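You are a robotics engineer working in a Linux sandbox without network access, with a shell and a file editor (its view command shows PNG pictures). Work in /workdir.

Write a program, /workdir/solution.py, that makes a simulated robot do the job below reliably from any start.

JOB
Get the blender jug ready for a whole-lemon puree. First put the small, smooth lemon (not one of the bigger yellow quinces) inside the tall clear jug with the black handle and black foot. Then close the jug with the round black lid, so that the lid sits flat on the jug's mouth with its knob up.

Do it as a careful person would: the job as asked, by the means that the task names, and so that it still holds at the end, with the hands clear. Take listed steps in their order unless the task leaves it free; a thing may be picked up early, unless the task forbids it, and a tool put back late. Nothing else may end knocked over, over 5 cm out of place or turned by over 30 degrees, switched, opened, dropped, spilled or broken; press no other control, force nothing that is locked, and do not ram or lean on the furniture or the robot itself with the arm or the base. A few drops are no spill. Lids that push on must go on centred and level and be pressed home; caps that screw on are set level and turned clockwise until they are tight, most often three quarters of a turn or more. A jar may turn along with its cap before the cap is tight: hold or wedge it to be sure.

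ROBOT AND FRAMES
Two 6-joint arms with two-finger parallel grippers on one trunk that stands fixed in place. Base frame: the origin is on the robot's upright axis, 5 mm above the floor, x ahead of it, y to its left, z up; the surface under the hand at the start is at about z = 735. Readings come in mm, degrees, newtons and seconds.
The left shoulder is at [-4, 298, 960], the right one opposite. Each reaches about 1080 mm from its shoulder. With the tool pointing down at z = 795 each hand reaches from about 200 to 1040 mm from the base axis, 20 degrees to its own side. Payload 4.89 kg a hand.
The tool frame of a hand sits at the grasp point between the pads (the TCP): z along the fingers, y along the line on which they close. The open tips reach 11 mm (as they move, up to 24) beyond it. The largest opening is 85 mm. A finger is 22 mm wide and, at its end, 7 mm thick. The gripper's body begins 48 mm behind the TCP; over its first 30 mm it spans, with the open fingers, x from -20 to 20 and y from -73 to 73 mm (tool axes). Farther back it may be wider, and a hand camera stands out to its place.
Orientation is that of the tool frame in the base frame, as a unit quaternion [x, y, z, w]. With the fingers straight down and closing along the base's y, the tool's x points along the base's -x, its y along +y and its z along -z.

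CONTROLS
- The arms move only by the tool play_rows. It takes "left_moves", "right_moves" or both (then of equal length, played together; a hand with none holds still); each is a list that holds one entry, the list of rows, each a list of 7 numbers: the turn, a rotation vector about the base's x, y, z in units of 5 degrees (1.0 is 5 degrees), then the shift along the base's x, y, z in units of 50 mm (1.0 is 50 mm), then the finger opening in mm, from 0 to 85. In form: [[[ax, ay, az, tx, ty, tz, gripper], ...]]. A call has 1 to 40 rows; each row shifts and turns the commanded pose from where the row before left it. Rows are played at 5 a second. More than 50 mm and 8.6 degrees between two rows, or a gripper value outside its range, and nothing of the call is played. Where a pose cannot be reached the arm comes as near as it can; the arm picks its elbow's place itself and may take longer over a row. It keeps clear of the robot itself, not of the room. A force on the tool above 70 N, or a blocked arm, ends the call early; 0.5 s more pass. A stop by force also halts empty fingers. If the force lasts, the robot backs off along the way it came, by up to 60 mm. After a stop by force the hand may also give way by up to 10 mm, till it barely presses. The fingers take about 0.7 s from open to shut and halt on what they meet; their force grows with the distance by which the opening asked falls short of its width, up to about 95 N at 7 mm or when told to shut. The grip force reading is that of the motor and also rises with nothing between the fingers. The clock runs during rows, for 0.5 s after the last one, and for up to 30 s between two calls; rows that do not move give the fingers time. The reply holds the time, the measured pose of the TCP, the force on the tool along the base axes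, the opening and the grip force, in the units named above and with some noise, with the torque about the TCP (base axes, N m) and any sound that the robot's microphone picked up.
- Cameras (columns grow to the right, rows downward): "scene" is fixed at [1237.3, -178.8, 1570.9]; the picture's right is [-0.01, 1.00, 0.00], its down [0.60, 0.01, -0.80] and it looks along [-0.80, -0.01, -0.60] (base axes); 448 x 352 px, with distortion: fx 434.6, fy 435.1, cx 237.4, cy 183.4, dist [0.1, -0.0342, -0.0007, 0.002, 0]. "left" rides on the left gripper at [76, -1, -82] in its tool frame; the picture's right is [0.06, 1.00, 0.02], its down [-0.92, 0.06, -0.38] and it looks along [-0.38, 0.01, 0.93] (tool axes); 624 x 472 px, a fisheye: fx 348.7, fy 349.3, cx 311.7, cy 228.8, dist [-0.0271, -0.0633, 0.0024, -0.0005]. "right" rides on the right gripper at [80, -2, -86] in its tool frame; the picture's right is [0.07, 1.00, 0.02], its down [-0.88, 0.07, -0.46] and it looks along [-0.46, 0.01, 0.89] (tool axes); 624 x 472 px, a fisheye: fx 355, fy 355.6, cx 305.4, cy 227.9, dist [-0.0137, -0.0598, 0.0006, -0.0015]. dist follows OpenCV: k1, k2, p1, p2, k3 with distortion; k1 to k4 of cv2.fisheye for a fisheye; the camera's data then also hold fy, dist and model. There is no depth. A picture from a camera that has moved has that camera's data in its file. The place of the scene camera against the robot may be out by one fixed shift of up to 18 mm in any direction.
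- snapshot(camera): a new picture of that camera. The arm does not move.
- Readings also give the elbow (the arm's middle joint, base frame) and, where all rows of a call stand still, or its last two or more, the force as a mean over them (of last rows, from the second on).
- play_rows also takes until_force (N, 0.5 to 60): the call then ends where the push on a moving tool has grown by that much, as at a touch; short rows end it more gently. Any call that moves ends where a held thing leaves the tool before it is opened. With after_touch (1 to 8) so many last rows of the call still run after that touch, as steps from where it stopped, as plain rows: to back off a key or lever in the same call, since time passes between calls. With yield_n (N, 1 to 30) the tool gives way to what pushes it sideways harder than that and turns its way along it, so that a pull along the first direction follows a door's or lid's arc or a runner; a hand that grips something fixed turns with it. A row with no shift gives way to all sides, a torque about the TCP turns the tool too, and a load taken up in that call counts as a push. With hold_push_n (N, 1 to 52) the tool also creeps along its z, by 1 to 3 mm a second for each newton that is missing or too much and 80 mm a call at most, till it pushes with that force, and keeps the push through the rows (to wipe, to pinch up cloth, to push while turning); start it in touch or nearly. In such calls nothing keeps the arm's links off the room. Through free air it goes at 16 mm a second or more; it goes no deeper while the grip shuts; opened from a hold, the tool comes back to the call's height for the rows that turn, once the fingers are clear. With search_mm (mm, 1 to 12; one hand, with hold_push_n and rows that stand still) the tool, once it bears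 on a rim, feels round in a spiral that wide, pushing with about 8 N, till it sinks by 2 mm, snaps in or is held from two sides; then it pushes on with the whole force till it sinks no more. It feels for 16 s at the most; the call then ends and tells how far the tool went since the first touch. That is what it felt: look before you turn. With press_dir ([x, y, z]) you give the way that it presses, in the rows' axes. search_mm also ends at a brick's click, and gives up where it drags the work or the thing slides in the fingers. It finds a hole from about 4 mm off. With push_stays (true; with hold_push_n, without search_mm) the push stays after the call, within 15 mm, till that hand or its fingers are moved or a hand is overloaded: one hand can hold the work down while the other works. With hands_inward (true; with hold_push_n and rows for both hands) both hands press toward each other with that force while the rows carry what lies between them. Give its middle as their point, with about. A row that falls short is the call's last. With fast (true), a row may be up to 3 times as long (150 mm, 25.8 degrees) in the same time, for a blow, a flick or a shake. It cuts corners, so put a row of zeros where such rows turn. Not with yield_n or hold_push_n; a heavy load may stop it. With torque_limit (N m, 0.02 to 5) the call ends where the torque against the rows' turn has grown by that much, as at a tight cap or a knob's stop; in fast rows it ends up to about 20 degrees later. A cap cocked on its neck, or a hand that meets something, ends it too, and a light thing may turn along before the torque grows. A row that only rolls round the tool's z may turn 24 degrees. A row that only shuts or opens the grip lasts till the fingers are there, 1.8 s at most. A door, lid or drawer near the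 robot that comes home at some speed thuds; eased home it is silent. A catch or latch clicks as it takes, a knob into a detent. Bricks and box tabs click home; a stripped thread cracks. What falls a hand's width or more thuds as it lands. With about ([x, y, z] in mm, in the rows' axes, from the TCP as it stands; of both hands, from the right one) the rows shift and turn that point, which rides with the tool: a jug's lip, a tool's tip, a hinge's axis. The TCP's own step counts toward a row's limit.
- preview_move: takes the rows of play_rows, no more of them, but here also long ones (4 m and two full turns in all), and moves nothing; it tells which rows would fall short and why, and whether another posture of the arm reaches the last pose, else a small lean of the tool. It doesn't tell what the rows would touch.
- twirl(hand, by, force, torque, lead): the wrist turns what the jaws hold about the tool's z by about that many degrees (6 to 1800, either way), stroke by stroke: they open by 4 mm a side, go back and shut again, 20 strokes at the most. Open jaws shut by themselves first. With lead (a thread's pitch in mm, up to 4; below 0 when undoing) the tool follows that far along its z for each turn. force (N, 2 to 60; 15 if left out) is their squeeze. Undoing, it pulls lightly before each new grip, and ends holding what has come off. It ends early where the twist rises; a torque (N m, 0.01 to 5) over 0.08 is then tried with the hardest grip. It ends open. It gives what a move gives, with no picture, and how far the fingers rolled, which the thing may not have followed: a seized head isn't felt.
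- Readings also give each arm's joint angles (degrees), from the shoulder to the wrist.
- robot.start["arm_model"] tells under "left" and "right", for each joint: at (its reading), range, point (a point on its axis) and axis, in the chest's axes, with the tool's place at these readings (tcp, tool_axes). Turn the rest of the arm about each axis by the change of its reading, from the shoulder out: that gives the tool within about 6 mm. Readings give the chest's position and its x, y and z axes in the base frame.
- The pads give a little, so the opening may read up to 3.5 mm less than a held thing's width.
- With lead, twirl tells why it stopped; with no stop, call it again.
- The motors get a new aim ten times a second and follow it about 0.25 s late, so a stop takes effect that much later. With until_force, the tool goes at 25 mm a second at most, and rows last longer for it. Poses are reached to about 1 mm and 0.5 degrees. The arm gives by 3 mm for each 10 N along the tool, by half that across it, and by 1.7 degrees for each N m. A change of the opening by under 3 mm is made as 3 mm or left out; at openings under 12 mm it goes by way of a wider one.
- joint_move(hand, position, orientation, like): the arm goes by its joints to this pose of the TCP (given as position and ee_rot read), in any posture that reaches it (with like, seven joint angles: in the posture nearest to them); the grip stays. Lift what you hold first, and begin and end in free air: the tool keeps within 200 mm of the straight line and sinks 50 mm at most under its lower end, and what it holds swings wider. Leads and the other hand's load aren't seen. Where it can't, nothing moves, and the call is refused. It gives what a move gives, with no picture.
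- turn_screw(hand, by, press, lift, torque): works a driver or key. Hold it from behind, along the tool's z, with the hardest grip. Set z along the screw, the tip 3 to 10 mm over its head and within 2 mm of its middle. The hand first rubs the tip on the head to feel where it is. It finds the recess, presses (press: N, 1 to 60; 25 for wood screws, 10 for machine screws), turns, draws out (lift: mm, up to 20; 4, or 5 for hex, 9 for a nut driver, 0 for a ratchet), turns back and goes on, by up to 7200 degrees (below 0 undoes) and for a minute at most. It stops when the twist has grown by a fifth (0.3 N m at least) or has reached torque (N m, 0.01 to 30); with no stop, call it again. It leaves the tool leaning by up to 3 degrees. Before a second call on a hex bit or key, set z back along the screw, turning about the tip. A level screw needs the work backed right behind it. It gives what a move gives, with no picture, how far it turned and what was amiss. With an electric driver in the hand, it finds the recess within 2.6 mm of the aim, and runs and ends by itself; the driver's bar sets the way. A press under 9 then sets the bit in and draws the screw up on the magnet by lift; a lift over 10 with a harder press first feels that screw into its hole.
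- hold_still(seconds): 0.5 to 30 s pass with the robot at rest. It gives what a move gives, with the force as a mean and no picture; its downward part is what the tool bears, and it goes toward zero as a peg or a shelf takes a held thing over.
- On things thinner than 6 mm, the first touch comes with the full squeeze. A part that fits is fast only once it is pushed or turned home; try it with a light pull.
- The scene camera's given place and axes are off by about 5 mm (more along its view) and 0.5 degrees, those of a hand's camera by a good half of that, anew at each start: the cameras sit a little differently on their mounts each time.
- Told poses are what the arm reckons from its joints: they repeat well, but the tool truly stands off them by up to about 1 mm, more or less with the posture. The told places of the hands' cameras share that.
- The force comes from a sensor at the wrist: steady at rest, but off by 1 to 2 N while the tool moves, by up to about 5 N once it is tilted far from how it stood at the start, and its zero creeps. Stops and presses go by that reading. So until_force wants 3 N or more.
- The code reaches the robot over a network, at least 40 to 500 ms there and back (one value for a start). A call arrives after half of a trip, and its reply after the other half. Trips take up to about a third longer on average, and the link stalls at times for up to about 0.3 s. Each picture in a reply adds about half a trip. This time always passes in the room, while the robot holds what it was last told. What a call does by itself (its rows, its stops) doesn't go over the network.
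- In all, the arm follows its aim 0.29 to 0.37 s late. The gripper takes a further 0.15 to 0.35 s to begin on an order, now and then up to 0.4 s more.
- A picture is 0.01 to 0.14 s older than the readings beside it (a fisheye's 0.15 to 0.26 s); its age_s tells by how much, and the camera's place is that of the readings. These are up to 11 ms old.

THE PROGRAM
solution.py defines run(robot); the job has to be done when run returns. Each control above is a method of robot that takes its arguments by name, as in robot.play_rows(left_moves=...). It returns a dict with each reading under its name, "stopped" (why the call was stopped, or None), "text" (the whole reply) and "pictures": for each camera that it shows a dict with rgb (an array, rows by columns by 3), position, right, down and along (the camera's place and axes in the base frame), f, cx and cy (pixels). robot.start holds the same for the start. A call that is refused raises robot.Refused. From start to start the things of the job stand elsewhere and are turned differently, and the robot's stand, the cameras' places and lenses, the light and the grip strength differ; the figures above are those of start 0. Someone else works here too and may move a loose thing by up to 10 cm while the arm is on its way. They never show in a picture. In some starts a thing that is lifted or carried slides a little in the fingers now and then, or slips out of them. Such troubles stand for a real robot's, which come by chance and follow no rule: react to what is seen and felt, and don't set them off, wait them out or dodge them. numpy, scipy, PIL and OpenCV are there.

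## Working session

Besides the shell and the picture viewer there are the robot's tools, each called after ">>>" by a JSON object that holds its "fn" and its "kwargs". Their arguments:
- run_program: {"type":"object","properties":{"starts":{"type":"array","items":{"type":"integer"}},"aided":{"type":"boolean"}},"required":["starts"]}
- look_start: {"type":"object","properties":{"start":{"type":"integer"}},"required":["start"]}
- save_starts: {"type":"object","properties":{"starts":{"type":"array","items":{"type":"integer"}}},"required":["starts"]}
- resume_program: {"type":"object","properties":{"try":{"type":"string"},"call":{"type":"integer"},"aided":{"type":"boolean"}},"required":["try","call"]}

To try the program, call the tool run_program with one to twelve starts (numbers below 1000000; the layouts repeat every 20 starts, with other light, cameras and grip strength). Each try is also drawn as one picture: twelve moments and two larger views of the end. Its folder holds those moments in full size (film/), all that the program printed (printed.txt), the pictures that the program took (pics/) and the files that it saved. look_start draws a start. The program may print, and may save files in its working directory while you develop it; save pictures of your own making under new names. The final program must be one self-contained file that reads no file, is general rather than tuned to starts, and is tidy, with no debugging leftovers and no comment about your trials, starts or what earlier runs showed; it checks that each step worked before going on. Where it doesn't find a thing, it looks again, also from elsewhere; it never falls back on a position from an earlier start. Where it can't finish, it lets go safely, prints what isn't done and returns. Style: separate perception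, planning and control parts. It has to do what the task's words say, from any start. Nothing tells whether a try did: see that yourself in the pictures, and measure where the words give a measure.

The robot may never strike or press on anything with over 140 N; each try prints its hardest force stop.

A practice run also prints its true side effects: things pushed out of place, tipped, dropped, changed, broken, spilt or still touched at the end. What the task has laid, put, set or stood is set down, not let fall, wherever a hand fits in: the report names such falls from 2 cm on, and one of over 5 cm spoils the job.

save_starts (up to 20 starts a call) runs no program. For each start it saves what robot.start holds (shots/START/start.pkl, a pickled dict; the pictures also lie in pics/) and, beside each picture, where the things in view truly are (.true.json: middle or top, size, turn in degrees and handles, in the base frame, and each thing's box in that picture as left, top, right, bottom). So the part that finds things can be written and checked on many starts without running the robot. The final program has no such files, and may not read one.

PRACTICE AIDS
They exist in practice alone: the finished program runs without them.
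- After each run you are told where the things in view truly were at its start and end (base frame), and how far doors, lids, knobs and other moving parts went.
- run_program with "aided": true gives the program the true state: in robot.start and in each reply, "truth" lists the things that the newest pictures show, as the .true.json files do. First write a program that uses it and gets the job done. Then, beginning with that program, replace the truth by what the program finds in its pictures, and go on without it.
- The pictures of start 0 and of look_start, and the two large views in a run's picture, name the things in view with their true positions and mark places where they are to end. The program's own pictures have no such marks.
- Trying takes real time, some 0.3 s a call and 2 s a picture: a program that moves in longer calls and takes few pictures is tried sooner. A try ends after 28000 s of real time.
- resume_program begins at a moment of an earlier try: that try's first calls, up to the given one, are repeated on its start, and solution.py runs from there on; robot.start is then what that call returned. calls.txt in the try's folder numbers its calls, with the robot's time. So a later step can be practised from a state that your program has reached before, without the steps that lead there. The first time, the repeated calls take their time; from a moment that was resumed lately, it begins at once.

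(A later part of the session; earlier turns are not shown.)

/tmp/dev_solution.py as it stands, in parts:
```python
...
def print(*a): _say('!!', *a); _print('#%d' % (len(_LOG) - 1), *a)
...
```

```bash
cd /workdir && cat src/b_perception.py | head -420
```

```text
# ----------------------------------------------------------------------------
# Perception
# ----------------------------------------------------------------------------

class View:
    """A picture with its camera model. Layers are looked up by points in space."""

    def __init__(self, picture):
        self.rgb = cv2.GaussianBlur(np.asarray(picture["rgb"], np.float32), (0, 0), 0.7)
        self.position = np.array(picture["position"], float)
        self.axes = unit([picture["right"], picture["down"], picture["along"]])
        self.focal = np.array([picture["f"], picture.get("fy", picture["f"])])
        self.middle = np.array([picture["cx"], picture["cy"]])
        self.dist = np.r_[picture.get("dist", []), np.zeros(5)]
        self.fisheye = picture.get("model") == "fisheye"
        self.usable = np.ones(self.rgb.shape[:2], np.uint8)

    def project(self, points):
        """Pixels of the points, and whether they lie inside the lens's field."""
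        local = (np.asarray(points, float) - self.position) @ self.axes.T
        across = np.maximum(np.hypot(local[..., 0], local[..., 1]), 1e-9)
        angle = np.arctan2(across, local[..., 2])
        limit = 1.05 if self.fisheye else 0.75
        way = local[..., :2] / across[..., None]
        theta = np.minimum(angle, limit + 0.15)[..., None]
        if self.fisheye:
            ideal = way * theta * np.polyval([*self.dist[3::-1], 1], theta ** 2)
        else:
            k1, k2, p1, p2, k3 = self.dist[:5]
            flat, r2 = way * np.tan(theta), np.tan(theta) ** 2
            ideal = (flat * (np.polyval([k3, k2, k1, 1], r2) + 2 * (flat @ [p2, p1])[..., None])
                     + r2 * [p2, p1])
        return ideal * self.focal + self.middle, angle < limit

    def hide(self, points):
        """Rule out the part of the picture that a convex body covers."""
        hull = cv2.convexHull(np.round(self.project(points)[0]).astype(np.int32))
        cv2.fillConvexPoly(self.usable, hull, 0)
        cv2.polylines(self.usable, [hull], True, 0, 24)

    def hide_gripper(self, tool, opening):
        pad, tip = opening / 2, tip_reach(opening)
        for side in (-1, 1):
            finger = box_points([-11, 11], [side * pad, side * (pad + 8)], [tip, tip - 38])
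            pivot = box_points([-15, 15], [side * (pad + 33)], [tip - 45, tip - 58])
            root = box_points([-20, 20], [side * 8, side * 73], [-70])
            self.hide(tool.to_base(np.vstack([finger, pivot])))
            self.hide(tool.to_base(np.vstack([finger[1::2], pivot, root])))
        self.hide(tool.to_base(box_points([-20, 20], [-40, 0, 40], [-60, -80])))

    def sample(self, layer, points):
        """The named layer at the points, NaN where they are not in view."""
        pixels, in_field = self.project(points)
        places = [pixels[..., 1], pixels[..., 0]]
        values = ndimage.map_coordinates(getattr(self, layer), places, order=1, mode="nearest")
        values[(ndimage.map_coordinates(self.usable, places, order=0) == 0) | ~in_field] = np.nan
        return values

    @cached_property
    def brightness(self):
        """About 1 on the light worktop, whatever the exposure."""
        value = self.rgb.max(axis=2)
        return value / np.float32(max(np.percentile(value, 88), 1.0))

    @cached_property
    def black(self):
        saturation = np.ptp(self.rgb, axis=2) / (self.rgb.max(axis=2) + 60)
        return np.clip((0.68 - self.brightness) / 0.25, 0, 1) * np.clip((0.32 - saturation) / 0.14, 0, 1)

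    @cached_property
    def whiteness(self):
        return self.rgb.min(axis=2) * self.brightness / np.maximum(self.rgb.max(axis=2), 1)

    @cached_property
    def shade(self):
        """Steps up by the same amount behind tinted glass, on any background."""
        return -np.log(self.rgb.mean(axis=2) + 15)

    @cached_property
    def green(self):
        return np.log((self.rgb[..., 1] + 25) / (self.rgb[..., 0] + 25))

    @cached_property
    def yellow(self):
        """About 0 on the worktop, whatever the colour of the light."""
        ratio = np.log((self.rgb[..., :2].min(axis=2) + 25) / (self.rgb[..., 2] + 25))
        yellow = np.clip(ratio - 3.5 * np.maximum(self.green - 0.07, 0), -0.1, 1.3)
        return yellow - np.median(yellow[self.brightness > 0.75])

    @cached_property
    def peel(self):
        """Yellow and light together: glare does not hide a fruit, and shadows do not pass for one."""
        peel = self.yellow + np.log(self.rgb[..., :2].min(axis=2) + 25)
        return peel - np.median(peel[self.brightness > 0.75])


@dataclass
class Shot:
    """A hand camera's picture, with the pose and opening of that hand."""
    picture: dict
    tool: Pose
    opening: float

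    def view(self, mount):
        view = View(self.picture)
        view.position += self.tool.rotation.apply(mount)
        view.hide_gripper(self.tool, self.opening)
        return view


def mount_error(shots):
    """How far (tool axes) a hand camera truly sits from its told place, judged by the open finger pads."""
    sightings = [(View(shot.picture), shot.tool, shot.opening) for shot in shots]

    def contrast(errors):
        best = 0.0
        for view, tool, opening in sightings:
            face, back, tip = opening / 2, opening / 2 + 7.5, tip_reach(opening) - 0.7
            edges = [([10, face + 1.5, tip], [10, back - 1.5, tip], [0.85, 0, 0.55]),
                     ([8, face, tip], [-10, face, tip], [0, -1, 0]),
                     ([-12, face, tip - 3], [-12, face, tip - 28], [0, -1, 0]),
                     ([10, back, tip - 2], [10, back, tip - 7], [0, 1, 0])]
            shades = []
            for gap in (-0.6, 0.6):
                points = np.vstack([(np.linspace(a, b, 6) + gap * np.array(outward)) * [1, side, 1]
                                    for a, b, outward in edges for side in (-1, 1)])
                shades.append(view.sample("shade", tool.to_base(points) - tool.rotation.apply(errors)[:, None]))
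            best = np.fmax(best, shades[0] - shades[1])
        return np.tanh(best).mean(axis=1)

    error = np.zeros(3)
    for span, count in ((12.0, 25), (2.0, 17)):
        errors = error + box_points(*[np.linspace(-span, span, count)] * 3)
        scores = contrast(errors)
        error = errors[np.argmax(scores)]
    return error if scores.max() > 0.35 else np.zeros(3)


@dataclass
class Disc:
    """A circle in space: the lid's edge or the jug's mouth."""
    centre: np.ndarray
    radius: float
    slope: np.ndarray = field(default_factory=lambda: np.zeros(2))
    support: float = 0.0

    @property
    def normal(self):
        return unit([*self.slope, 1.0])

    @property
    def tilt(self):
        return np.degrees(np.arctan(np.linalg.norm(self.slope)))

    def outline(self, eye, count=120):
        outward = heading(np.arange(count) * 360 / count)[:, :2] @ plane_axes(self.normal)
        return self.centre + self.radius * outward, outward

    def misfit(self, eye, rays):
        depth = (self.centre - eye) @ self.normal / (rays @ self.normal)
        return np.linalg.norm(eye + depth[:, None] * rays - self.centre, axis=1) - self.radius

    def changed(self, change):
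        return Disc(self.centre + change[:3], self.radius + change[3], self.slope + change[4:])

    def moved(self, pose):
        normal = pose.rotation.apply(self.normal)
        return Disc(pose.to_base(self.centre), self.radius, normal[:2] / normal[2])


@dataclass
class Ball:
    """A fruit."""
    centre: np.ndarray
    radius: float
    support: float = 0.0

    def outline(self, eye, count=72):
        sight = self.centre - eye
        ratio = min(self.radius ** 2 / (sight @ sight), 0.9)
        outward = heading(np.arange(count) * 360 / count)[:, :2] @ plane_axes(unit(sight))
        return self.centre - ratio * sight + self.radius * np.sqrt(1 - ratio) * outward, outward

    def misfit(self, eye, rays):
        return np.linalg.norm(np.cross(rays, self.centre - eye), axis=1) - self.radius

    def changed(self, change):
        return Ball(self.centre + change[:3], self.radius + change[3])


@dataclass(frozen=True)
class Edge:
    """How an outline shows: a layer that is higher inside by at least a step.

    A glass rim shows as several steps of either sign, of which the outermost counts,
    and is lost wherever the eye looks at the wall below it from outside.
    """
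    layer: str
    step: float
    roughness: float
    glass: bool = False


LID_EDGE = Edge("shade", 0.15, 0.8)
GLASS_EDGE = Edge("shade", 0.016, 0.8, glass=True)
PEEL_EDGE = Edge("peel", 0.07, 1.3)        # a fruit among shadows and leaves
YELLOW_EDGE = Edge("yellow", 0.07, 1.3)    # the lemon against the fingers or the jug's floor


def edge_rays(view, shape, edge, reach):
    """Rays to the steps found across the shape's outline, and how many places were in view."""
    points, outward = shape.outline(view.position)
    pixel = np.linalg.norm(shape.centre - view.position) / view.focal[0]
    count = int(np.ceil(max(2 * reach / pixel, 4))) + 3
    offsets = np.arange(-count, count + 1) * pixel / 2
    along = unit(np.roll(points, 1, axis=0) - np.roll(points, -1, axis=0))
    probes = points[:, None] + offsets[:, None] * outward[:, None]
    profile = np.mean([view.sample(edge.layer, probes + k * pixel * along[:, None])
                       for k in (-1.5, 0, 1.5)], axis=0)
    seen = ~np.isnan(profile).any(axis=1)
    if edge.glass:
        seen &= np.sum((view.position - points) * outward, axis=1) < 0
    steps, offsets = profile[seen, :-6] - profile[seen, 6:], offsets[3:-3]
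    best = np.argmax(steps, axis=1)
    if edge.glass:
        steps = np.abs(steps)
        clear = steps > np.maximum(edge.step, 0.25 * steps.max(axis=1, keepdims=True))
        peaks = clear & (steps == ndimage.maximum_filter1d(steps, 5, mode="constant", cval=np.inf))
        best = np.argmax(peaks * np.arange(len(offsets)), axis=1)
    rows, inner = np.arange(len(best)), np.clip(best, 1, len(offsets) - 2)
    before, peak, after = (steps[rows, inner + k] for k in (-1, 0, 1))
    place = offsets[inner] + pixel / 4 * (before - after) / np.minimum(before - 2 * peak + after, -1e-6)
    found = (best == inner) & (peak > edge.step)
    hits = points[seen] + place[:, None] * outward[seen]
    return unit(hits[found] - view.position), int(seen.sum())


def fit_outline(shape, views, edge, leeway, reaches=(6.0, 5.0, 4.0, 3.0)):
    """Fit a shape to its outline in the views. Leeway says how sure each parameter already is."""
    leeway = np.asarray(leeway, float)
    scales = [max(edge.roughness, 0.8 * np.linalg.norm(shape.centre - v.position) / v.focal[0])
              for v in views]
    change, fitted = np.zeros(len(leeway)), shape
    for reach in reaches:
        found = [edge_rays(view, fitted, edge, reach) for view in views]

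        def misfits(candidate):
            return np.concatenate([candidate.misfit(view.position, rays) / scale
                                   for view, (rays, _), scale in zip(views, found, scales)])

        def residuals(amounts):
            errors = misfits(shape.changed(amounts * leeway))
            return np.r_[np.sign(errors) * np.sqrt(np.log1p(errors ** 2)), amounts]

        change = least_squares(residuals, change, max_nfev=30).x
        fitted = shape.changed(change * leeway)
    in_view = max(sum(count for _, count in found), 0.35 * len(shape.outline(views[0].position)[0]))
    return replace(fitted, support=float(np.sum(np.abs(misfits(fitted)) < 1.5) / in_view))


def search_circle(view, edge, centre, normal, radii, window):
    """The best circle in a plane within a window round the centre: (centre, radius, score)."""
    cell = max(1.0, np.linalg.norm(centre - view.position) / view.focal[0])
    half = int((window + max(radii)) / cell) + 3
    steps = np.arange(-half, half + 1) * cell
    grid = np.stack(np.meshgrid(steps, steps, indexing="ij"), axis=-1)
    points = centre + grid @ plane_axes(normal)
    image = ndimage.gaussian_filter(view.sample(edge.layer, points), 1.0, truncate=2.0)
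    slopes = np.nan_to_num(np.array(np.gradient(image)))
    slopes /= np.linalg.norm(slopes, axis=0) + edge.step / 2
    distance = np.linalg.norm(grid, axis=-1)
    best = (centre, radii[0], -1.0)
    for radius in radii:
        crop = slice(half - int(radius / cell) - 2, half + int(radius / cell) + 3)
        ring = np.maximum(1 - np.abs(distance[crop, crop] - radius) / cell, 0)
        kernel = -unit(grid[crop, crop]) * (ring / ring.sum())[..., None]
        score = sum(cv2.filter2D(slopes[k], -1, kernel[..., k], borderType=cv2.BORDER_CONSTANT)
                    for k in range(2))
        score[distance > window] = -1
        at = np.unravel_index(np.argmax(score), score.shape)
        if score[at] > best[2]:
            best = (points[at], float(radius), float(score[at]))
    return best


class PlanView:
    """A level grid on which the layers of several views are merged."""

    def __init__(self, low, high, cell):
        self.cell = cell
        xs, ys = (np.arange(a, b, cell) for a, b in zip(low[:2], high[:2]))
        self.points = box_points(xs, ys, [0]).reshape(len(xs), len(ys), 3)

    def merge(self, views, layer, height):
        """The layer at that height; steep and near views count most. NaN where unseen."""
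        points = self.points + height * UP
        total, weights = 0.0, 0.0
        for view in views:
            values = view.sample(layer, points)
            distance = np.linalg.norm(points - view.position, axis=-1)
            weight = ~np.isnan(values) * ((view.position[2] - height) / distance) ** 4 / distance
            total, weights = total + weight * np.nan_to_num(values), weights + weight
        return np.where(weights > 0, total / np.maximum(weights, 1e-30), np.nan)

    def ring_mean(self, image, inner, outer, facing=None):
        """The mean over a ring round each cell, or over the sixth of it at an azimuth."""
        steps = np.arange(-int(outer / self.cell), int(outer / self.cell) + 1) * self.cell
        offsets = box_points(steps, steps, [0]).reshape(len(steps), len(steps), 3)
        distance = np.linalg.norm(offsets, axis=-1)
        kernel = ((distance >= inner) & (distance <= outer)).astype(float)
        if facing is not None:
            kernel *= unit(offsets) @ heading(facing) > 0.86
        seen = cv2.filter2D(1.0 - np.isnan(image), -1, kernel)
        total = cv2.filter2D(np.nan_to_num(image), -1, kernel)
        return np.where(seen > 0.5 * kernel.sum(), total / np.maximum(seen, 1), np.nan)

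    def peaks(self, score, height, spacing, least):
        """Local maxima as (point, score), best first."""
        score = np.nan_to_num(score)
        tops = (score == ndimage.maximum_filter(score, int(2 * spacing / self.cell))) & (score > least)
        return sorted(zip(self.points[tops] + height * UP, score[tops]), key=lambda peak: -peak[1])


def worktop_plan():
    return PlanView((150, -900), (1200, 900), 5.0)


def local_plan(centre, half_width):
    return PlanView(centre - half_width, centre + half_width, 4.0)


def best_views(views, shape, count):
    """The views that show the shape most fully and steeply."""
    def quality(view):
        seen = np.mean(~np.isnan(view.sample("shade", shape.outline(view.position)[0])))
        return seen ** 3 * unit(view.position - shape.centre)[2]
    return sorted(views, key=quality, reverse=True)[:count]


def inside_values(view, shape, layer, extent=0.85):
    """The layer's values over the face of a shape."""
    points, _ = shape.outline(view.position)
    middle = points.mean(axis=0)
    shares = extent * np.sqrt(np.linspace(0.01, 1, 24))
    values = view.sample(layer, middle + shares[:, None, None] * (points - middle))
    values = values[~np.isnan(values)]
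    return values if len(values) else np.zeros(1)


def is_lid(views, disc):
    return (disc.support > 0.55 and 55 < disc.radius < 95
            and max(inside_values(view, disc, "black").mean() for view in views) > 0.7)


def find_lid(views, heights):
    """Sweep level planes through the views for the plainest black disc."""
    plan, guesses = worktop_plan(), []
    for height in heights:
        black = plan.merge(views, "black", height)
        for radius in (63.0, 71.0, 79.0):
            score = plan.ring_mean(black, 0, radius - 4) - plan.ring_mean(black, radius + 4, radius + 22)
            guesses += [(value, Disc(point, radius)) for point, value in plan.peaks(score, height, 60, 0.4)]
    guesses.sort(key=lambda guess: -guess[0])
    tried, lids = [], []
    for value, guess in guesses:
        if len(tried) < 6 and all(np.linalg.norm(guess.centre - other) > 50 for other in tried):
            tried.append(guess.centre)
            nearest = best_views(views, guess, 4)
            disc = fit_outline(guess, nearest, LID_EDGE, [30, 30, 40, 15, 0, 0], (14.0, 8.0, 4.0))
            if is_lid(nearest, disc):
                lids.append((value * disc.support, disc))
    return max(lids, key=lambda lid: lid[0])[1] if lids else None


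def find_jug_feet(views, worktop, lid_radius, plan):
    """Places, best first, where a dark ring with a steel middle stands on the worktop."""
    height, foot, hub = worktop + FOOT_HEIGHT * lid_radius, FOOT_RADIUS * lid_radius, HUB_RADIUS * lid_radius
    bright, white = (plan.merge(views, layer, height) for layer in ("brightness", "whiteness"))
    middle, sectors = plan.ring_mean(white, 0, 0.9 * hub), []
    for facing in np.arange(0.0, 360.0, 60.0):
        darker = (plan.ring_mean(bright, 1.2 * foot, 1.6 * foot, facing)
                  - plan.ring_mean(bright, 1.15 * hub, 0.95 * foot, facing))
        whiter = middle - plan.ring_mean(white, 1.15 * hub, 0.95 * foot, facing)
        sectors.append(np.nan_to_num(np.minimum(darker, whiter)))
    score = np.sort(sectors, axis=0)[:4].mean(axis=0)
    return plan.peaks(score, height, 60, 0.04)[:3]


def measure_disc(views, guess, edge, window):
    """Place, height and size of a level circle from views taken side by side."""
    radii = np.arange(0.82 * guess.radius, 1.18 * guess.radius, 1.0)
    circles = [search_circle(view, edge, guess.centre, UP, radii, window) for view in views]
    centre, radius = cross_circles(views, circles)
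    starts = [guess, Disc(centre, radius)] if abs(centre[2] - guess.centre[2]) < 60 else [guess]
    return max((fit_outline(start, views, edge, [10, 10, 15, 5, 0, 0]) for start in starts),
               key=lambda disc: disc.support)


def cross_circles(views, circles):
    """The centre where the sights to the circles cross, and the radius at that distance."""
    across = [np.eye(3) - np.outer(*[unit(circle[0] - view.position)] * 2) for view, circle in zip(views, circles)]
    centre = np.linalg.lstsq(sum(across), sum(a @ view.position for a, view in zip(across, views)), rcond=None)[0]
    radii = [radius * np.linalg.norm(centre - view.position) / np.linalg.norm(point - view.position)
             for view, (point, radius, _) in zip(views, circles)]
    return centre, float(np.median(radii))


def track_disc(view, disc, edge, window):
    """Where a circle of about that height, tilt and size is now."""
    radii = disc.radius * np.arange(0.92, 1.09, 0.02)
    centre, radius, _ = search_circle(view, edge, disc.centre, disc.normal, radii, window)
    found = fit_outline(Disc(centre, radius, disc.slope), [view], edge, [10, 10, 0, 2, 0, 0])
    return replace(found, radius=disc.radius)


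def foot_share(views, mouth, worktop):
    """How much of a dark foot shows straight under a mouth."""
    size = mouth.radius / MOUTH_RADIUS
    foot = Disc(at_height(mouth.centre, worktop + FOOT_HEIGHT * size), 0.85 * FOOT_RADIUS * size)
    return np.mean([view.sample("brightness", foot.outline(view.position)[0]) < 0.68 for view in views])
```

```bash
cd /workdir && cat src/b_perception.py | sed -n '421,900p'
```

```text
def track_mouth(views, mouth, worktop):
    """Where the jug's mouth is now, if it stands within a hand's width of where it was."""
    shifts = [np.zeros(3), *(80 * heading(np.arange(0.0, 360.0, 45.0)))]
    found = [track_disc(view, replace(mouth, centre=mouth.centre + shift), GLASS_EDGE, 48.0)
             for view in views for shift in shifts]
    return max(found, key=lambda disc: disc.support + min(foot_share(views, disc, worktop), 0.6))


def is_mouth(views, disc, worktop, lid_radius):
    """Whether a circle suits the lid in size and height, and stands over a dark foot."""
    return (disc.support > 0.55 and abs(disc.radius / lid_radius - MOUTH_RADIUS) < 0.08
            and abs((disc.centre[2] - worktop) / lid_radius - JUG_HEIGHT) < 0.5
            and foot_share(views, disc, worktop) > 0.35)


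def fit_tilted_lid(views, guess):
    """The place and tilt of the lid's edge, whose size is known."""
    return fit_outline(guess, views, LID_EDGE, [10, 10, 6, 0.2, 0.15, 0.15], (14.0, 8.0, 4.0, 2.0))


def find_fruit(views, worktop, plan):
    """Round yellow things that lie on the worktop."""
    height, fruit = worktop + 32.0, []
    peel = np.tanh(np.maximum(plan.merge(views, "peel", height), -0.1) / 0.2)
    score = plan.ring_mean(peel, 12, 26) - 0.7 * plan.ring_mean(peel, 38, 50)
    for point, _ in plan.peaks(score, height, 22, 0.15)[:24]:
        view, *others = best_views(views, Ball(point, 36.0), 3)
        centre, radius, _ = search_circle(view, PEEL_EDGE, point, unit(view.position - point),
                                          np.arange(20.0, 50.0, 1.5), 24.0)
        ball = fit_outline(Ball(centre, radius), [view], PEEL_EDGE, [10, 10, 0, 5], (4.0, 3.0))
        sight = ball.centre - view.position
        scale = (view.position[2] - worktop) / (-sight[2] + ball.radius)
        if ball.support > 0.4:
            resting = Ball(view.position + scale * sight, scale * ball.radius)
            fruit.append(fit_outline(resting, [view, *others], PEEL_EDGE, [10, 10, 10, 3], (8.0, 5.0, 3.0)))
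    fruit.sort(key=lambda ball: -ball.support)
    return [ball for i, ball in enumerate(fruit) if ball.support > 0.35
            and all(level_distance(ball.centre, other.centre) > 25 for other in fruit[:i])]


def measure_ball(views, guess, edge, window):
    """Place and size of a fruit from views taken side by side."""
    radii = np.arange(0.7 * guess.radius, 1.5 * guess.radius, 1.0)
    circles = [search_circle(view, edge, guess.centre, unit(view.position - guess.centre), radii, window)
               for view in views]
    centre, radius = cross_circles(views, circles)
    if np.linalg.norm(centre - guess.centre) > 80:
        return replace(guess, support=0.0)
    return fit_outline(Ball(centre, radius), views, edge, [10, 10, 15, 5], (4.0, 3.0))


def track_ball(view, ball, window):
    """Where a fruit of known size is now, across the line of sight."""
    sight = unit(view.position - ball.centre)
    centre, radius, _ = search_circle(view, YELLOW_EDGE, ball.centre, sight,
                                      ball.radius * np.arange(0.94, 1.1, 0.03), window)
    found = fit_outline(Ball(centre, radius), [view], YELLOW_EDGE, [3, 3, 3, 3], (4.0, 3.0))
    shift = found.centre - ball.centre
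    return Ball(found.centre - (shift @ sight) * sight, ball.radius, found.support)


def refine_ball(views, ball):
    """The exact place of a fruit of known size, from views that cross on it."""
    return fit_outline(ball, views, YELLOW_EDGE, [6, 6, 6, 1], (10.0, 5.0, 3.0))


def leaves_came_along(before, after):
    """Whether leaves kept their place in the picture while the hand moved."""
    def leaves(view):
        dark = view.brightness < 0.6
        return dark & (view.green > max(np.median(view.green[dark]), 0) + 0.1) & (view.usable > 0)
    first, second = leaves(before), leaves(after)
    return first.sum() > 1000 and np.sum(first & second) > 0.7 * np.sum(first | second)


def clutter_points(views, ball, worktop):
    """Points round a fruit that look like something other than bare wood from every side."""
    steps = np.arange(-200.0, 201.0, 4.0)
    points = box_points(steps, steps, np.arange(16.0, 130.0, 4.0)) + at_height(ball.centre, worktop)
    floor = box_points(steps, steps, [0]) + at_height(ball.centre, worktop)
    points = points[np.linalg.norm(points - ball.centre, axis=1) > ball.radius]
    votes = np.zeros(len(points))
    for view in views:
        if np.isnan(view.sample("yellow", floor)).all():
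            continue
        yellow, bright = (view.sample(layer, points) - np.nanmedian(view.sample(layer, floor))
                          for layer in ("yellow", "brightness"))
        dark = bright < -0.4
        odd = (np.abs(yellow) > 0.3) | dark
        sights = points - view.position
        on_fruit = (ball.misfit(view.position, unit(sights)) < 3) & ~dark
        behind = np.linalg.norm(sights, axis=1) > np.linalg.norm(ball.centre - view.position)
        kept = np.isnan(yellow) | np.where(on_fruit, behind, odd)
        points, votes = points[kept], (votes + (odd & ~on_fruit))[kept]
    return points[votes >= 3]


def skin(view, ball):
    """How bright and peel-like a fruit's face is, and the shares of it that a dark calyx and leaves cover."""
    bright, green = (inside_values(view, ball, layer, 0.8) for layer in ("brightness", "green"))
    peel = np.percentile(inside_values(view, ball, "peel", 0.9), 75)
    lit = bright >= np.median(bright)
    dark, leafy = bright < 0.62 * np.median(bright[lit]), green > np.median(green[lit]) + 0.04
    return np.median(bright[lit]), peel, np.mean(dark & ~leafy), np.mean(dark & leafy)


def lemon_doubt(views, ball, floor, lemon_radius):
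    """Low for a small, smooth, yellow ball that rests on the floor; over 1 for anything else."""
    bright, peel, calyx, leaves = np.median([skin(view, ball) for view in views], axis=0)
    gap = ball.centre[2] - ball.radius - floor
    distance = np.linalg.norm(ball.centre - views[0].position)
    blurred_size = 1 + (distance - 410) / 3000
    doubts = [abs(ball.radius / lemon_radius - blurred_size) / 0.1, (abs(gap - 4) - 12) / 20,
              (0.6 - ball.support) / 0.2, (distance - 500) / 400,
              (0.75 - bright) / 0.25, (0.2 - peel) / 0.15, min(calyx / 0.08, 0.5), leaves / 0.4]
    return float(np.linalg.norm(np.maximum(doubts, 0)))


def likely_lemons(views, worktop, lemon_radius, plan):
    """The fruit on the plan, the most lemon-like first."""
    return sorted(find_fruit(views, worktop, plan),
                  key=lambda ball: lemon_doubt(best_views(views, ball, 1), ball, worktop, lemon_radius))


def looks_yellow(view, ball):
    return np.percentile(inside_values(view, ball, "yellow"), 75) > 0.12


def holds_lemon(views, mouth, worktop):
    """Whether views into the jug's mouth show the lemon on its floor."""
    size = mouth.radius / MOUTH_RADIUS
    guess = Ball(at_height(mouth.centre, worktop + (FOOT_HEIGHT + LEMON_RADIUS) * size), LEMON_RADIUS * size)
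    ball = measure_ball(views, guess, YELLOW_EDGE, 35.0)
    return (ball.support > 0.45 and level_distance(ball.centre, mouth.centre) < mouth.radius - 25
            and abs(ball.centre[2] - guess.centre[2]) < 30 and abs(ball.radius / guess.radius - 1) < 0.2
            and all(looks_yellow(view, ball) for view in views))


def looks_unchanged(before, after, centre, half_width):
    """Whether a level patch is the same in two views."""
    points = local_plan(centre, half_width).points + centre[2] * UP
    first, second = (view.sample("shade", points) for view in (before, after))
    seen = ~np.isnan(first + second)
    return seen.mean() > 0.5 and np.corrcoef(first[seen], second[seen])[0, 1] > 0.9
```

View /workdir/runs/047_start221/film.png

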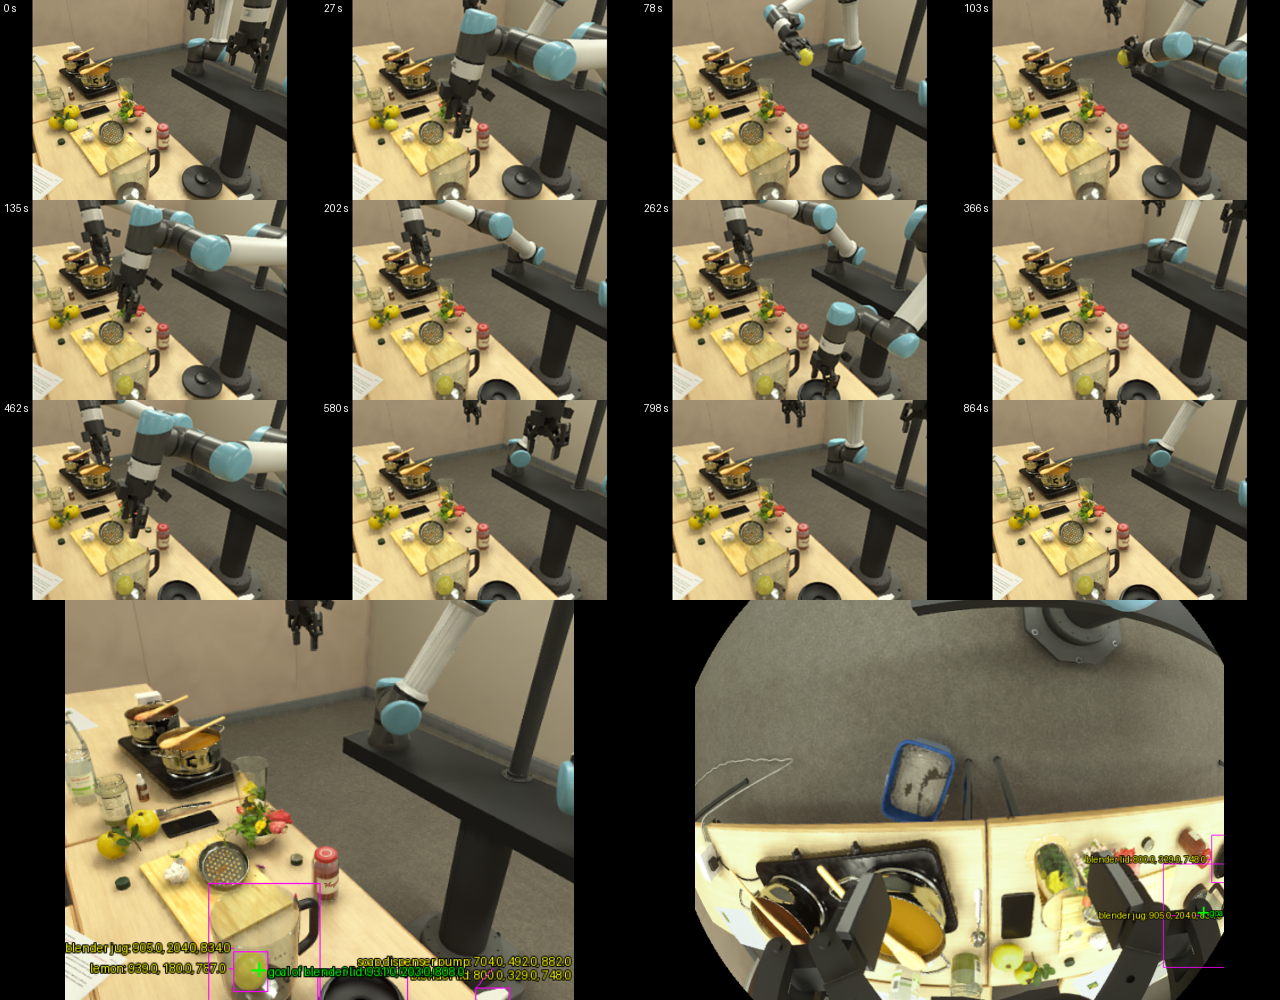

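```bash
cd /workdir/dev; cat calls.py; python calls.py 047_start221 84 135; sed -n 85,112p ../runs/047_start221/calls.txt; ls ../runs/047_start221/film
```

```text
import glob,json,os,sys
run=sys.argv[1]; a,b=int(sys.argv[2]),int(sys.argv[3])
L=[l.split() for l in open(f'/workdir/runs/{run}/calls.txt')]
pics=sorted(glob.glob(f'/workdir/runs/{run}/pics/*.json'))[3:]
k=0;t0=0;out=[]
for l in L:
    t=float(l[1])
    if l[3]=='snapshot':
        j=json.load(open(pics[k])); out.append('\n%s:%s%s'%(l[0],os.path.basename(pics[k])[:5],[round(x) for x in j['position']])); k+=1
    else: out.append('%s(%.1f)'%(l[0],t-t0))
    t0=t
print(' '.join(out[a-1:b]))
84(4.3) 
85:109_l[337, 516, 1325] 86(3.1) 
87:111_l[576, 398, 1325] 88(3.0) 
89:113_l[496, 167, 1325] 90(3.2) 
91:115_l[217, 228, 1325] 92(4.7) 
93:118_r[346, -520, 1329] 94(3.1) 
95:120_r[587, -399, 1328] 96(3.0) 
97:122_r[506, -170, 1328] 98(3.2) 
99:124_r[225, -230, 1328] 100(6.6) 101(3.9) 
102:128_l[679, 262, 1174] 103(2.4) 
104:130_l[697, 380, 1175] 105(4.6) 
106:132_l[818, 193, 1148] 107(2.2) 
108:135_l[835, 262, 1148] 109(7.6) 
110:137_r[762, -155, 1218] 111(2.1) 112(4.1) 
113:141_l[691, 318, 884] 114(1.7) 115(2.2) 116(1.7) 117(2.0) 118(5.3) 
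119:147_l[256, 198, 1326] 120(3.2) 
121:150_l[536, 257, 1324] 122(4.2) 
123:152_r[266, -200, 1328] 124(3.3) 
125:154_r[546, -260, 1329] 126(5.7) 127(2.5) 
128:158_l[680, 262, 1176] 129(2.4) 
130:160_l[699, 380, 1175] 131(4.4) 
132:162_l[818, 193, 1148] 133(2.2) 
134:164_l[836, 262, 1148] 135(7.9)
85 202.5 s snapshot
86 205.6 s play_rows
87 205.8 s snapshot
88 208.8 s play_rows
89 209.1 s snapshot
90 212.3 s play_rows
91 212.5 s snapshot
92 217.2 s play_rows
93 217.4 s snapshot
94 220.5 s play_rows
95 220.8 s snapshot
96 223.8 s play_rows
97 224.0 s snapshot
98 227.2 s play_rows
99 227.5 s snapshot
100 234.1 s play_rows
101 238.0 s play_rows
102 238.3 s snapshot
103 240.7 s play_rows
104 240.9 s snapshot
105 245.5 s play_rows
106 245.7 s snapshot
107 247.9 s play_rows
108 248.2 s snapshot
109 255.8 s play_rows
110 256.0 s snapshot
111 258.1 s play_rows
112 262.2 s play_rows
00_0s.png
01_27s.png
02_78s.png
03_103s.png
04_135s.png
05_202s.png
06_262s.png
07_366s.png
08_462s.png
09_580s.png
10_798s.png
11_864s.png
```

```bash
cd /workdir/dev && P=../runs/047_start221/pics; python mont.py /tmp/m1.png 3 $P/093_left.png $P/098_left.png $P/111_left.png $P/128_left.png $P/130_left.png $P/141_left.png; cat mont.py
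```

```text
import sys,cv2,numpy as np
out,cols=sys.argv[1],int(sys.argv[2]); fs=sys.argv[3:]
ims=[cv2.resize(cv2.imread(f),(624,472)) for f in fs]
for im,f in zip(ims,fs): cv2.putText(im,f[-40:],(3,465),0,.45,(0,255,255),1)
while len(ims)%cols: ims.append(np.zeros_like(ims[0]))
cv2.imwrite(out,np.vstack([np.hstack(ims[i:i+cols]) for i in range(0,len(ims),cols)]),[1,92])
```

```bash
cd /workdir/dev && python calls.py 047_start221 60 86
```

```text
60(3.3) 
61:080_l[554, 258, 1174] 62(2.4) 
63:082_l[579, 376, 1175] 64(4.5) 
65:085_l[818, 195, 1148] 66(2.2) 
67:087_l[834, 262, 1148] 68(8.0) 
69:090_r[774, -150, 1218] 70(1.7) 71(4.8) 
72:093_l[568, 310, 878] 73(1.8) 74(2.5) 75(1.5) 
76:098_l[570, 311, 837] 77(2.3) 78(1.9) 79(1.9) 80(5.6) 81(1.5) 82(2.5) 83(1.9) 84(4.3) 
85:109_l[337, 516, 1325] 86(3.1)
```

View /tmp/m1.png

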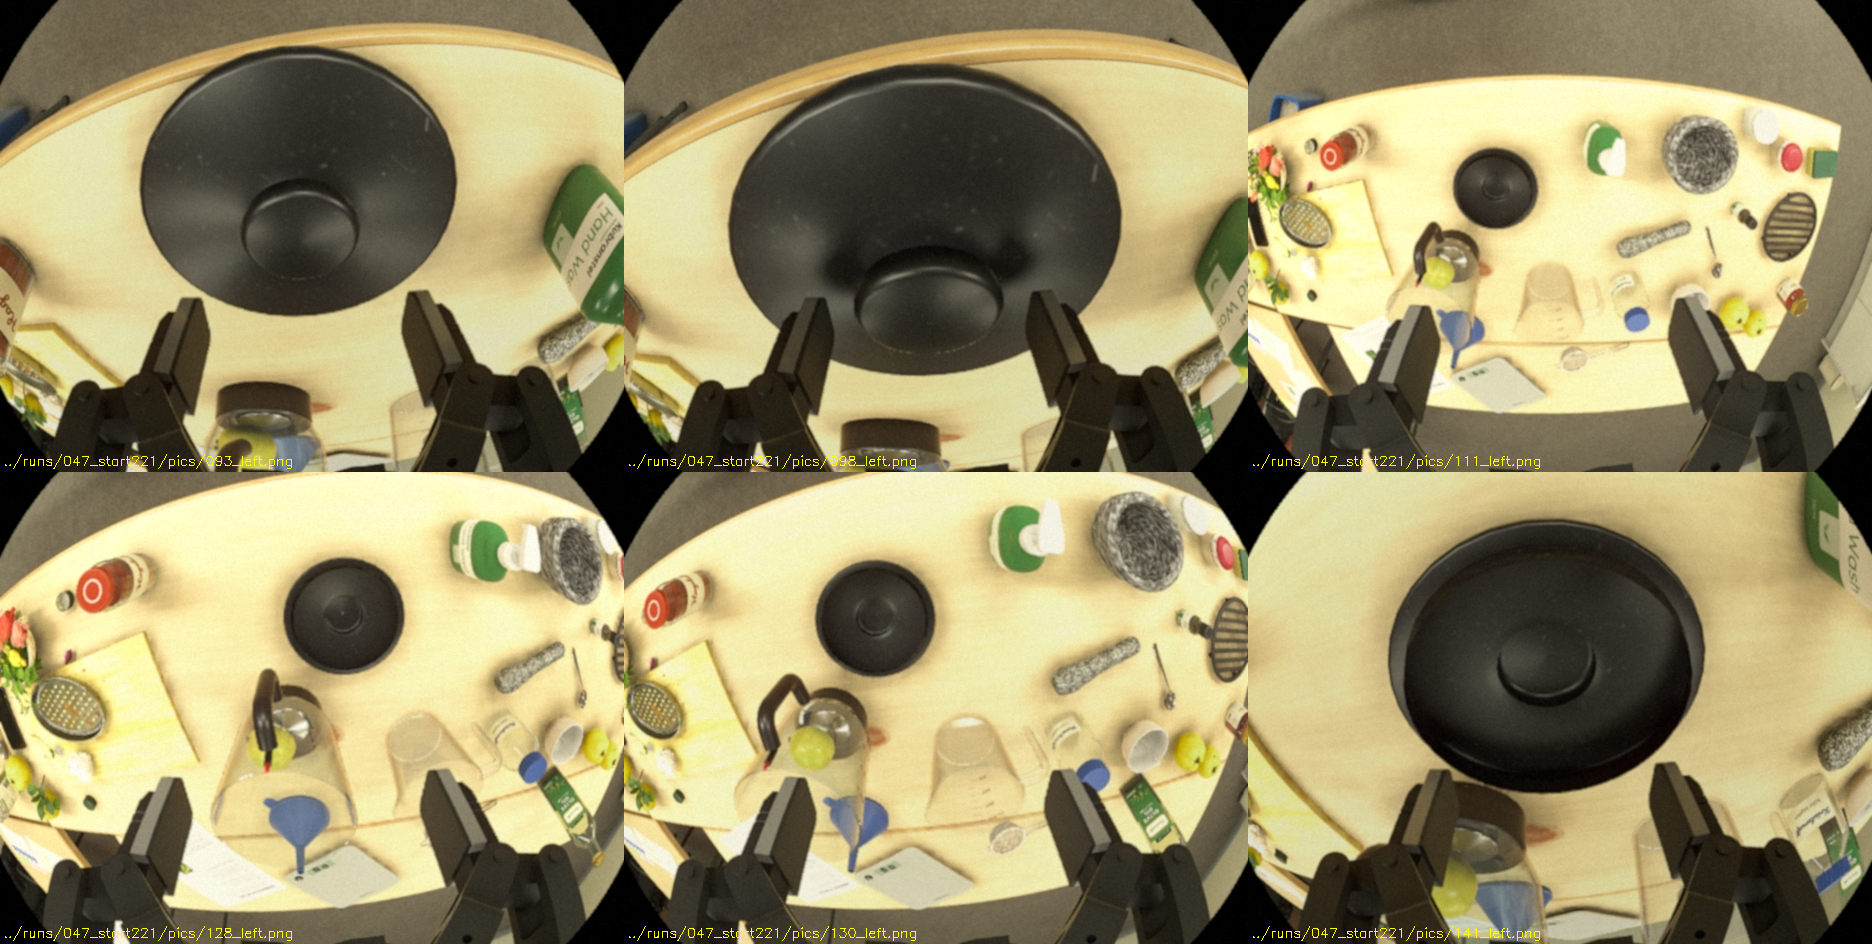

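```bash
cd /workdir && cat dev/stub_head.py; cat src/z_dev.py; cat dev/rp.py; cat dev/tr.sh; cat build.sh; ls runs | awk -F_ '{print $1}' | uniq -c | tail -50 | tr '\n' ' '
```

```text
import numpy as np
from scipy.spatial.transform import Rotation as R
np.set_printoptions(precision=1,suppress=True)
OUT=[]
def lem(d,h='right'):
    t=[t for t in d.get('truth') or [] if isinstance(t,dict) and t['name']=='lemon']
    return (R.from_quat(d[h+'_ee_rot']).inv().apply(np.array(t[0]['centre'])-d[h+'_position']),t[0].get('tilt'),t[0].get('yaw')) if t else None
def g(robot,o,n=3,**k):
    d=robot.play_rows(right_moves=[[[0,0,0,0,0,0,float(o)]]*n],**k)
    d['s']='%.1f>%.1f/%.1f%s%s'%(o,d['right_opening'],d['right_finger_force'],'!' if d['stopped'] else '',d.get('heard') or '')
    return d
def run(robot):
    try: body(robot)
    finally: open('out.txt','w').write('\n'.join(OUT)+'\n')


# ---- development wrapper (never part of the final file)
import pickle as _pk, traceback as _tb, time as _time
np.set_printoptions(precision=1, suppress=True)
_LOG = []; _TRUTH = {}; _TXT = []
def _say(*a): _TXT.append(' '.join(str(x) for x in a))
class _Rec:
    def __init__(s, robot):
        s.r = robot; s.start = robot.start; s.Refused = robot.Refused; s.note('start', {}, robot.start)
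    def note(s, name, kw, rep):
        for t in rep.get('truth') or []:
            if isinstance(t, dict) and 'centre' in t:
                o = _TRUTH.get(t['name'])
                if t['name'] in ('lid', 'jar lid', 'bottle cap', 'screw cap', 'wooden spoon', 'quince') and o and np.linalg.norm(np.subtract(o['centre'], t['centre'])) > 70: o = None
                if o and (np.linalg.norm(np.subtract(o['centre'], t['centre'])) > 2.5) and (t['name'] not in ('lemon', 'blender lid') or not any(a.load for a in _JOB[0].arms.values())):
                    _say('     ~moved', t['name'], np.subtract(t['centre'], o['centre']), t.get('tilt'))
                _TRUTH[t['name']] = t
        d = {k: v for k, v in rep.items() if k != 'pictures'}
        d['pictures'] = {c: {k: v for k, v in p.items() if k != 'rgb'} for c, p in (rep.get('pictures') or {}).items()}
        _LOG.append((name, kw, d))
        if name == 'play_rows':
            h = 'left' if 'left_moves' in kw else 'right'
            _say('  #%d' % (len(_LOG) - 1), h[0], np.array(rep[h + '_position']), 'F', rep[h + '_contact_force'], 'o %.0f' % kw[h + '_moves'][0][0][6], rep[h + '_opening'], rep[h + '_finger_force'], {k: v for k, v in kw.items() if 'moves' not in k} or '', rep['stopped'] or '', rep.get('heard') or '')
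        elif name == 'snapshot': _say('  #%d' % (len(_LOG) - 1), 'snap', kw['camera'])
    def __getattr__(s, name):
        def call(**kw):
            rep = getattr(s.r, name)(**kw); s.note(name, kw, rep); return rep
        return call
def _true(name):
    t = _TRUTH.get(name)
    if not t: return None
    p = np.array(t['centre'], float)
    if name == 'blender jug':
        a = np.radians(t['yaw']); p -= (t['size'][0] - t['size'][1] * 1.025) / 2 * np.array([np.cos(a), np.sin(a), 0]); p[2] = t['foot_top_z'][1]
    return p
def _show(x):
    if isinstance(x, (Disc, Ball)):
        ts = [(n, _true(n)) for n in (('lemon',) if isinstance(x, Ball) else ('blender jug', 'blender lid')) if _true(n) is not None]
        e = min(((np.linalg.norm(x.centre - p), n[-3:], x.centre - p) for n, p in ts), default=None, key=lambda q: q[0])
        return '<%s r%.1f s%.2f%s%s>' % (x.centre, x.radius, x.support, ' t%.1f' % x.tilt if isinstance(x, Disc) else '', ' err %s %s' % e[1:] if e and e[0] < 150 else '')
    if isinstance(x, Pose):
        a, _, z = x.rotation.as_matrix().T
        return '<%s cam %.0f from %.0f lean %.0f>' % (x.position, azimuth_of(a), azimuth_of(-z), np.degrees(np.arccos(-z[2])))
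    if isinstance(x, (list, tuple)): return '[' + ', '.join(_show(y) for y in x[:4]) + ']'
    if isinstance(x, (float, np.floating)): return '%.2f' % x
    return str(x)
def _wrap(name):
    f = globals()[name]
    def g(*a, **k):
        _DEPTH[0] += 1
        try: r = f(*a, **k)
        finally: _DEPTH[0] -= 1
        if not _DEPTH[0]: _say(name, _show(r))
        return r
    globals()[name] = g
_DEPTH = [0]; _JOB = []
for _n in 'mount_error find_lid find_jug_feet measure_disc track_mouth track_disc is_mouth holds_lemon likely_lemons measure_ball lemon_doubt plan_lemon_grasp track_ball refine_ball leaves_came_along fit_outline fit_tilted_lid plan_lid_grasp looks_unchanged sits_flat entry_depth free_spots measure_lid measure_mouth'.split():
    if _n in globals(): _wrap(_n)
_init = Job.__init__
def _new_init(s, robot): _JOB[:] = [s]; _init(s, robot)
Job.__init__ = _new_init
_print = print
def print(*a): _say('!!', *a); _print('#%d' % (len(_LOG) - 1), *a)
_run = run
def run(robot):
    _LOG.clear(); _TRUTH.clear(); _TXT.clear(); t0 = _time.process_time()
    try: _run(_Rec(robot))
    except Exception: _say(_tb.format_exc()); _print('CRASH', _tb.format_exc()[-300:])
    finally:
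        if not getattr(robot, 'replay', False) is True:
            _pk.dump(_LOG, open('log.pkl', 'wb')); open('trace.txt', 'w').write('\n'.join(_TXT) + '\n')
        _print('cpu %.0f' % (_time.process_time() - t0))
from t1 import *
import log as lg
class Run:
    def __init__(s, run):
        s.name = run; s.L = lg.load(run); s.n = int(run.split('start')[1]); s.T = truth(s.n); s.R = s.T['lr'] + 1.2; s.z0 = s.T['z0']
        s.snaps = [i for i, l in enumerate(s.L) if l[0] == 'snapshot']; s.trace = open(f'/workdir/runs/{run}/trace.txt').read().split('\n')
        m = [np.array(l.split('[')[1].split(']')[0].split(), float) for l in s.trace if l.startswith('mount_error')]
        s.mount = dict(zip(HANDS, m)); s.start = s.L[0][2]
    def view(s, n, cam=None):
        c, p = lg.pic(s.L, n, cam); st = next(d for _, _, d in s.L[n::-1] if c + '_position' in d)
        tool = Pose(np.array(st[c + '_position']), Rotation.from_quat(st[c + '_ee_rot']))
        v = Shot(p, tool, st[c + '_opening']).view(s.mount[c]); v.tool = tool; v.hand = c; v.opening = st[c + '_opening']; return v
    def at(s, word):
        """trace call numbers just before lines that start with word"""
        out, n = [], 0
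        for l in s.trace:
            if l.startswith('  #'): n = int(l.split()[0][1:])
            elif l.startswith(word): out.append(n)
        return out
    def before(s, n, k): return [s.view(i) for i in [j for j in s.snaps if j <= n][-k:]]
    def survey(s): return [s.view(0, h) for h in HANDS] + [s.view(i) for i in s.snaps if i <= s.at('find_lid')[0]]
    def true(s, name, n):
        for _, _, d in s.L[n::-1]:
            for t in d.get('truth') or []:
                if isinstance(t, dict) and t['name'] == name: return np.array(t['centre'], float)
#!/bin/sh
# tr.sh run from to
awk -v a=$2 -v b=$3 '/^  #/{n=substr($1,2)+0} n>=a&&n<=b' /workdir/runs/$1/trace.txt | grep -v -E "~moved (lid|jar lid|bottle cap|screw cap) " | cut -c1-${4:-170}
#!/bin/sh
cd /workdir; if [ "$1" = final ]; then cat src/[a-e]_*.py > solution.py; else cat src/[a-e]_*.py src/z_dev.py > solution.py; fi; python3 -c "import solution"; rm -rf __pycache__
      1 002       1 003       2 004      10 006       3 007       3 008       2 009       2 010       1 011       4 012       2 013      12 014       7 015       4 016      10 017       9 018       4 019      10 020       2 021       1 022       4 023      10 024       1 025       1 026       1 027       1 028       1 029       1 030       1 031       1 032       1 033       1 034       1 039       1 040      10 041       1 042       1 043      10 044       1 045       6 046      10 047 
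```

```bash
cd /workdir && cat > dev/body_r.py <<'E'
def lid(d,h='left'):
    t=[t for t in d.get('truth') or [] if isinstance(t,dict) and t['name']=='blender lid']
    return (t[0]['centre'],R.from_quat(d[h+'_ee_rot']).inv().apply(np.array(t[0]['centre'])-d[h+'_position']),t[0].get('tilt'),t[0].get('yaw'),t[0].get('size')) if t else None
def body(robot):
    s=robot.start
    print(s['text'][:900]); print(s['stopped'], lid(s))
    d=robot.snapshot(camera='left'); print(lid({**s,**d}))
    d=robot.snapshot(camera='right')
    d=robot.snapshot(camera='scene')
E
cat dev/stub_head.py dev/body_r.py > solution.py
```

```text
(no output)
```

>>> {"fn": "resume_program", "kwargs": {"try": "047_start221", "call": 80, "aided": true}}

```text
start 221: the program ran to its end; ended at 193 s after 3 calls; force stops 0; side effects: blender lid was dropped, not set down; picture: runs/048_start221/film.png
truly, at the start (base frame, mm): lemon middle [983.0, -331.0, 759.0], turned -93.0 degrees; blender jug middle [904.0, 205.0, 834.0], turned 178.0 degrees; blender lid middle [668.0, 297.0, 748.0], turned 174.0 degrees; soap dispenser pump middle [704.0, 492.0, 882.0], slid to -0.0 (shut 0.0, open 13.0); jar lid middle [672.0, 41.0, 845.0], turned -157.0 degrees
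truly, at the end (base frame, mm): lemon middle [939.0, 180.0, 787.0], turned 118.0 degrees; blender jug middle [905.0, 204.0, 834.0], turned 178.0 degrees; blender lid middle [790.0, 305.0, 748.0], turned 55.0 degrees; jar lid middle [672.0, 41.0, 845.0], turned -157.0 degrees; mallow flower middle [730.0, -194.0, 787.0], turned -93.0 degrees; evening primrose flower middle [700.0, -208.0, 798.0], turned -91.0 degrees; pink rose middle [672.0, -172.0, 801.0], turned -93.0 degrees; oval grater middle [833.0, -170.0, 749.0], turned -105.0 degrees; crumpled tissue middle [943.0, -193.0, 758.0]; red rose middle [651.0, -208.0, 803.0], turned -93.0 degrees; mint sprig middle [737.0, -204.0, 768.0], turned -95.0 degrees; chopping board middle [879.0, -133.0, 733.0], turned -86.0 degrees; thyme sprig middle [754.0, -238.0, 763.0], turned -93.0 degrees; measuring jug middle [1002.0, 410.0, 798.0], turned 104.0 degrees; lemon balm sprig middle [729.0, -241.0, 774.0], turned -92.0 degrees; short yarrow sprig middle [665.0, -197.0, 764.0], turned -93.0 degrees
truly, parts that move: soap dispenser pump slides from 0 (shut) to 13 (open) mm: -0 at the start, -0 to -0 on the way, -0 at the end; spray button slides from 0 (shut) to 5 (open) mm: -0 at the start, -0 to -0 on the way, -0 at the end
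t: 192.1
left_position: [883.1, 218.0, 1139.5]
left_ee_rot: [0.117, 0.987, -0.013, 0.113]
left_contact_force: [1.0, -0.1, -0.1]
left_torque: [0.02, 0.1, 0.01]
left_opening: 0.0
left_finger_force: 47.0
left_joint angles: [4.1, 45.6, 0.0, 30.3, 88.8, 87.9, -9.2]
left_elbow: [362.0, 391.2, 1257.1]
right_position: [848.1, -121.7, 1139.0]
right_ee_rot: [-0.001, 0.986, 0.168, 0.001]
right_contact_force: [1.2, -1.7, 0.0]
right_torque: [0.2, 0.18, 0.03]
right_opening: 77.6
right_finger_force: 0.1
right_joint angles: [6.1, 55.6, 0.0, 9.7, 67.4, 70.8, 6.3]
right_elbow: [407.9, -376.0, 1199.9]
left joints allow a turn about the tool's z of: [160.0, -180.0]
chest position: [0.0, 0.1, 959.8]
chest axes: [[1.0, 0.0, 0.0001], [0.0, 1.0, 0.0], [-0.0001, 0.0, 1.0]]
heard: thud
stopped in row 24 (left hand): the held thing left the tool; the commanded pose is now the measured one
stopped in row 24 (left hand): the held thing left the tool; the commanded pose is now the measured one ([789.0, 300.0, 753.0], array([195.1,  57.4, 351.6]), 173, -35.0, [154.0, 151.0, 41.0])
([794.0, 307.0, 752.0], array([192.2,  65.4, 353.3]), 171, 4.0, [154.0, 151.0, 41.0])
```

```bash
cd /workdir && cat > dev/body_r.py <<'E'
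def lid(d,h='left'):
    t=[t for t in d.get('truth') or [] if isinstance(t,dict) and t['name']=='blender lid']
    return (t[0]['centre'],R.from_quat(d[h+'_ee_rot']).inv().apply(np.array(t[0]['centre'])-d[h+'_position']),t[0].get('tilt'),t[0].get('yaw')) if t else None
def body(robot):
    s=dict(robot.start)
    def show():
        s.update(robot.snapshot(camera='left')); print(s['left_position'],s['left_opening'],s['left_finger_force'],lid(s),s['stopped'])
    show()
    p=np.array(s['left_position'])
    for k in range(4):
        s.update(robot.play_rows(left_moves=[[[0,0,0,0,0,(1139.5-p[2])/50/12,0]]*3])); show()
    d=np.array([931-p[0],203-p[1]])/50/12
    for k in range(3):
        s.update(robot.play_rows(left_moves=[[[0,0,0,d[0],d[1],0,0]]*3])); show()
E
cat dev/stub_head.py dev/body_r.py > solution.py
```

```text
(no output)
```

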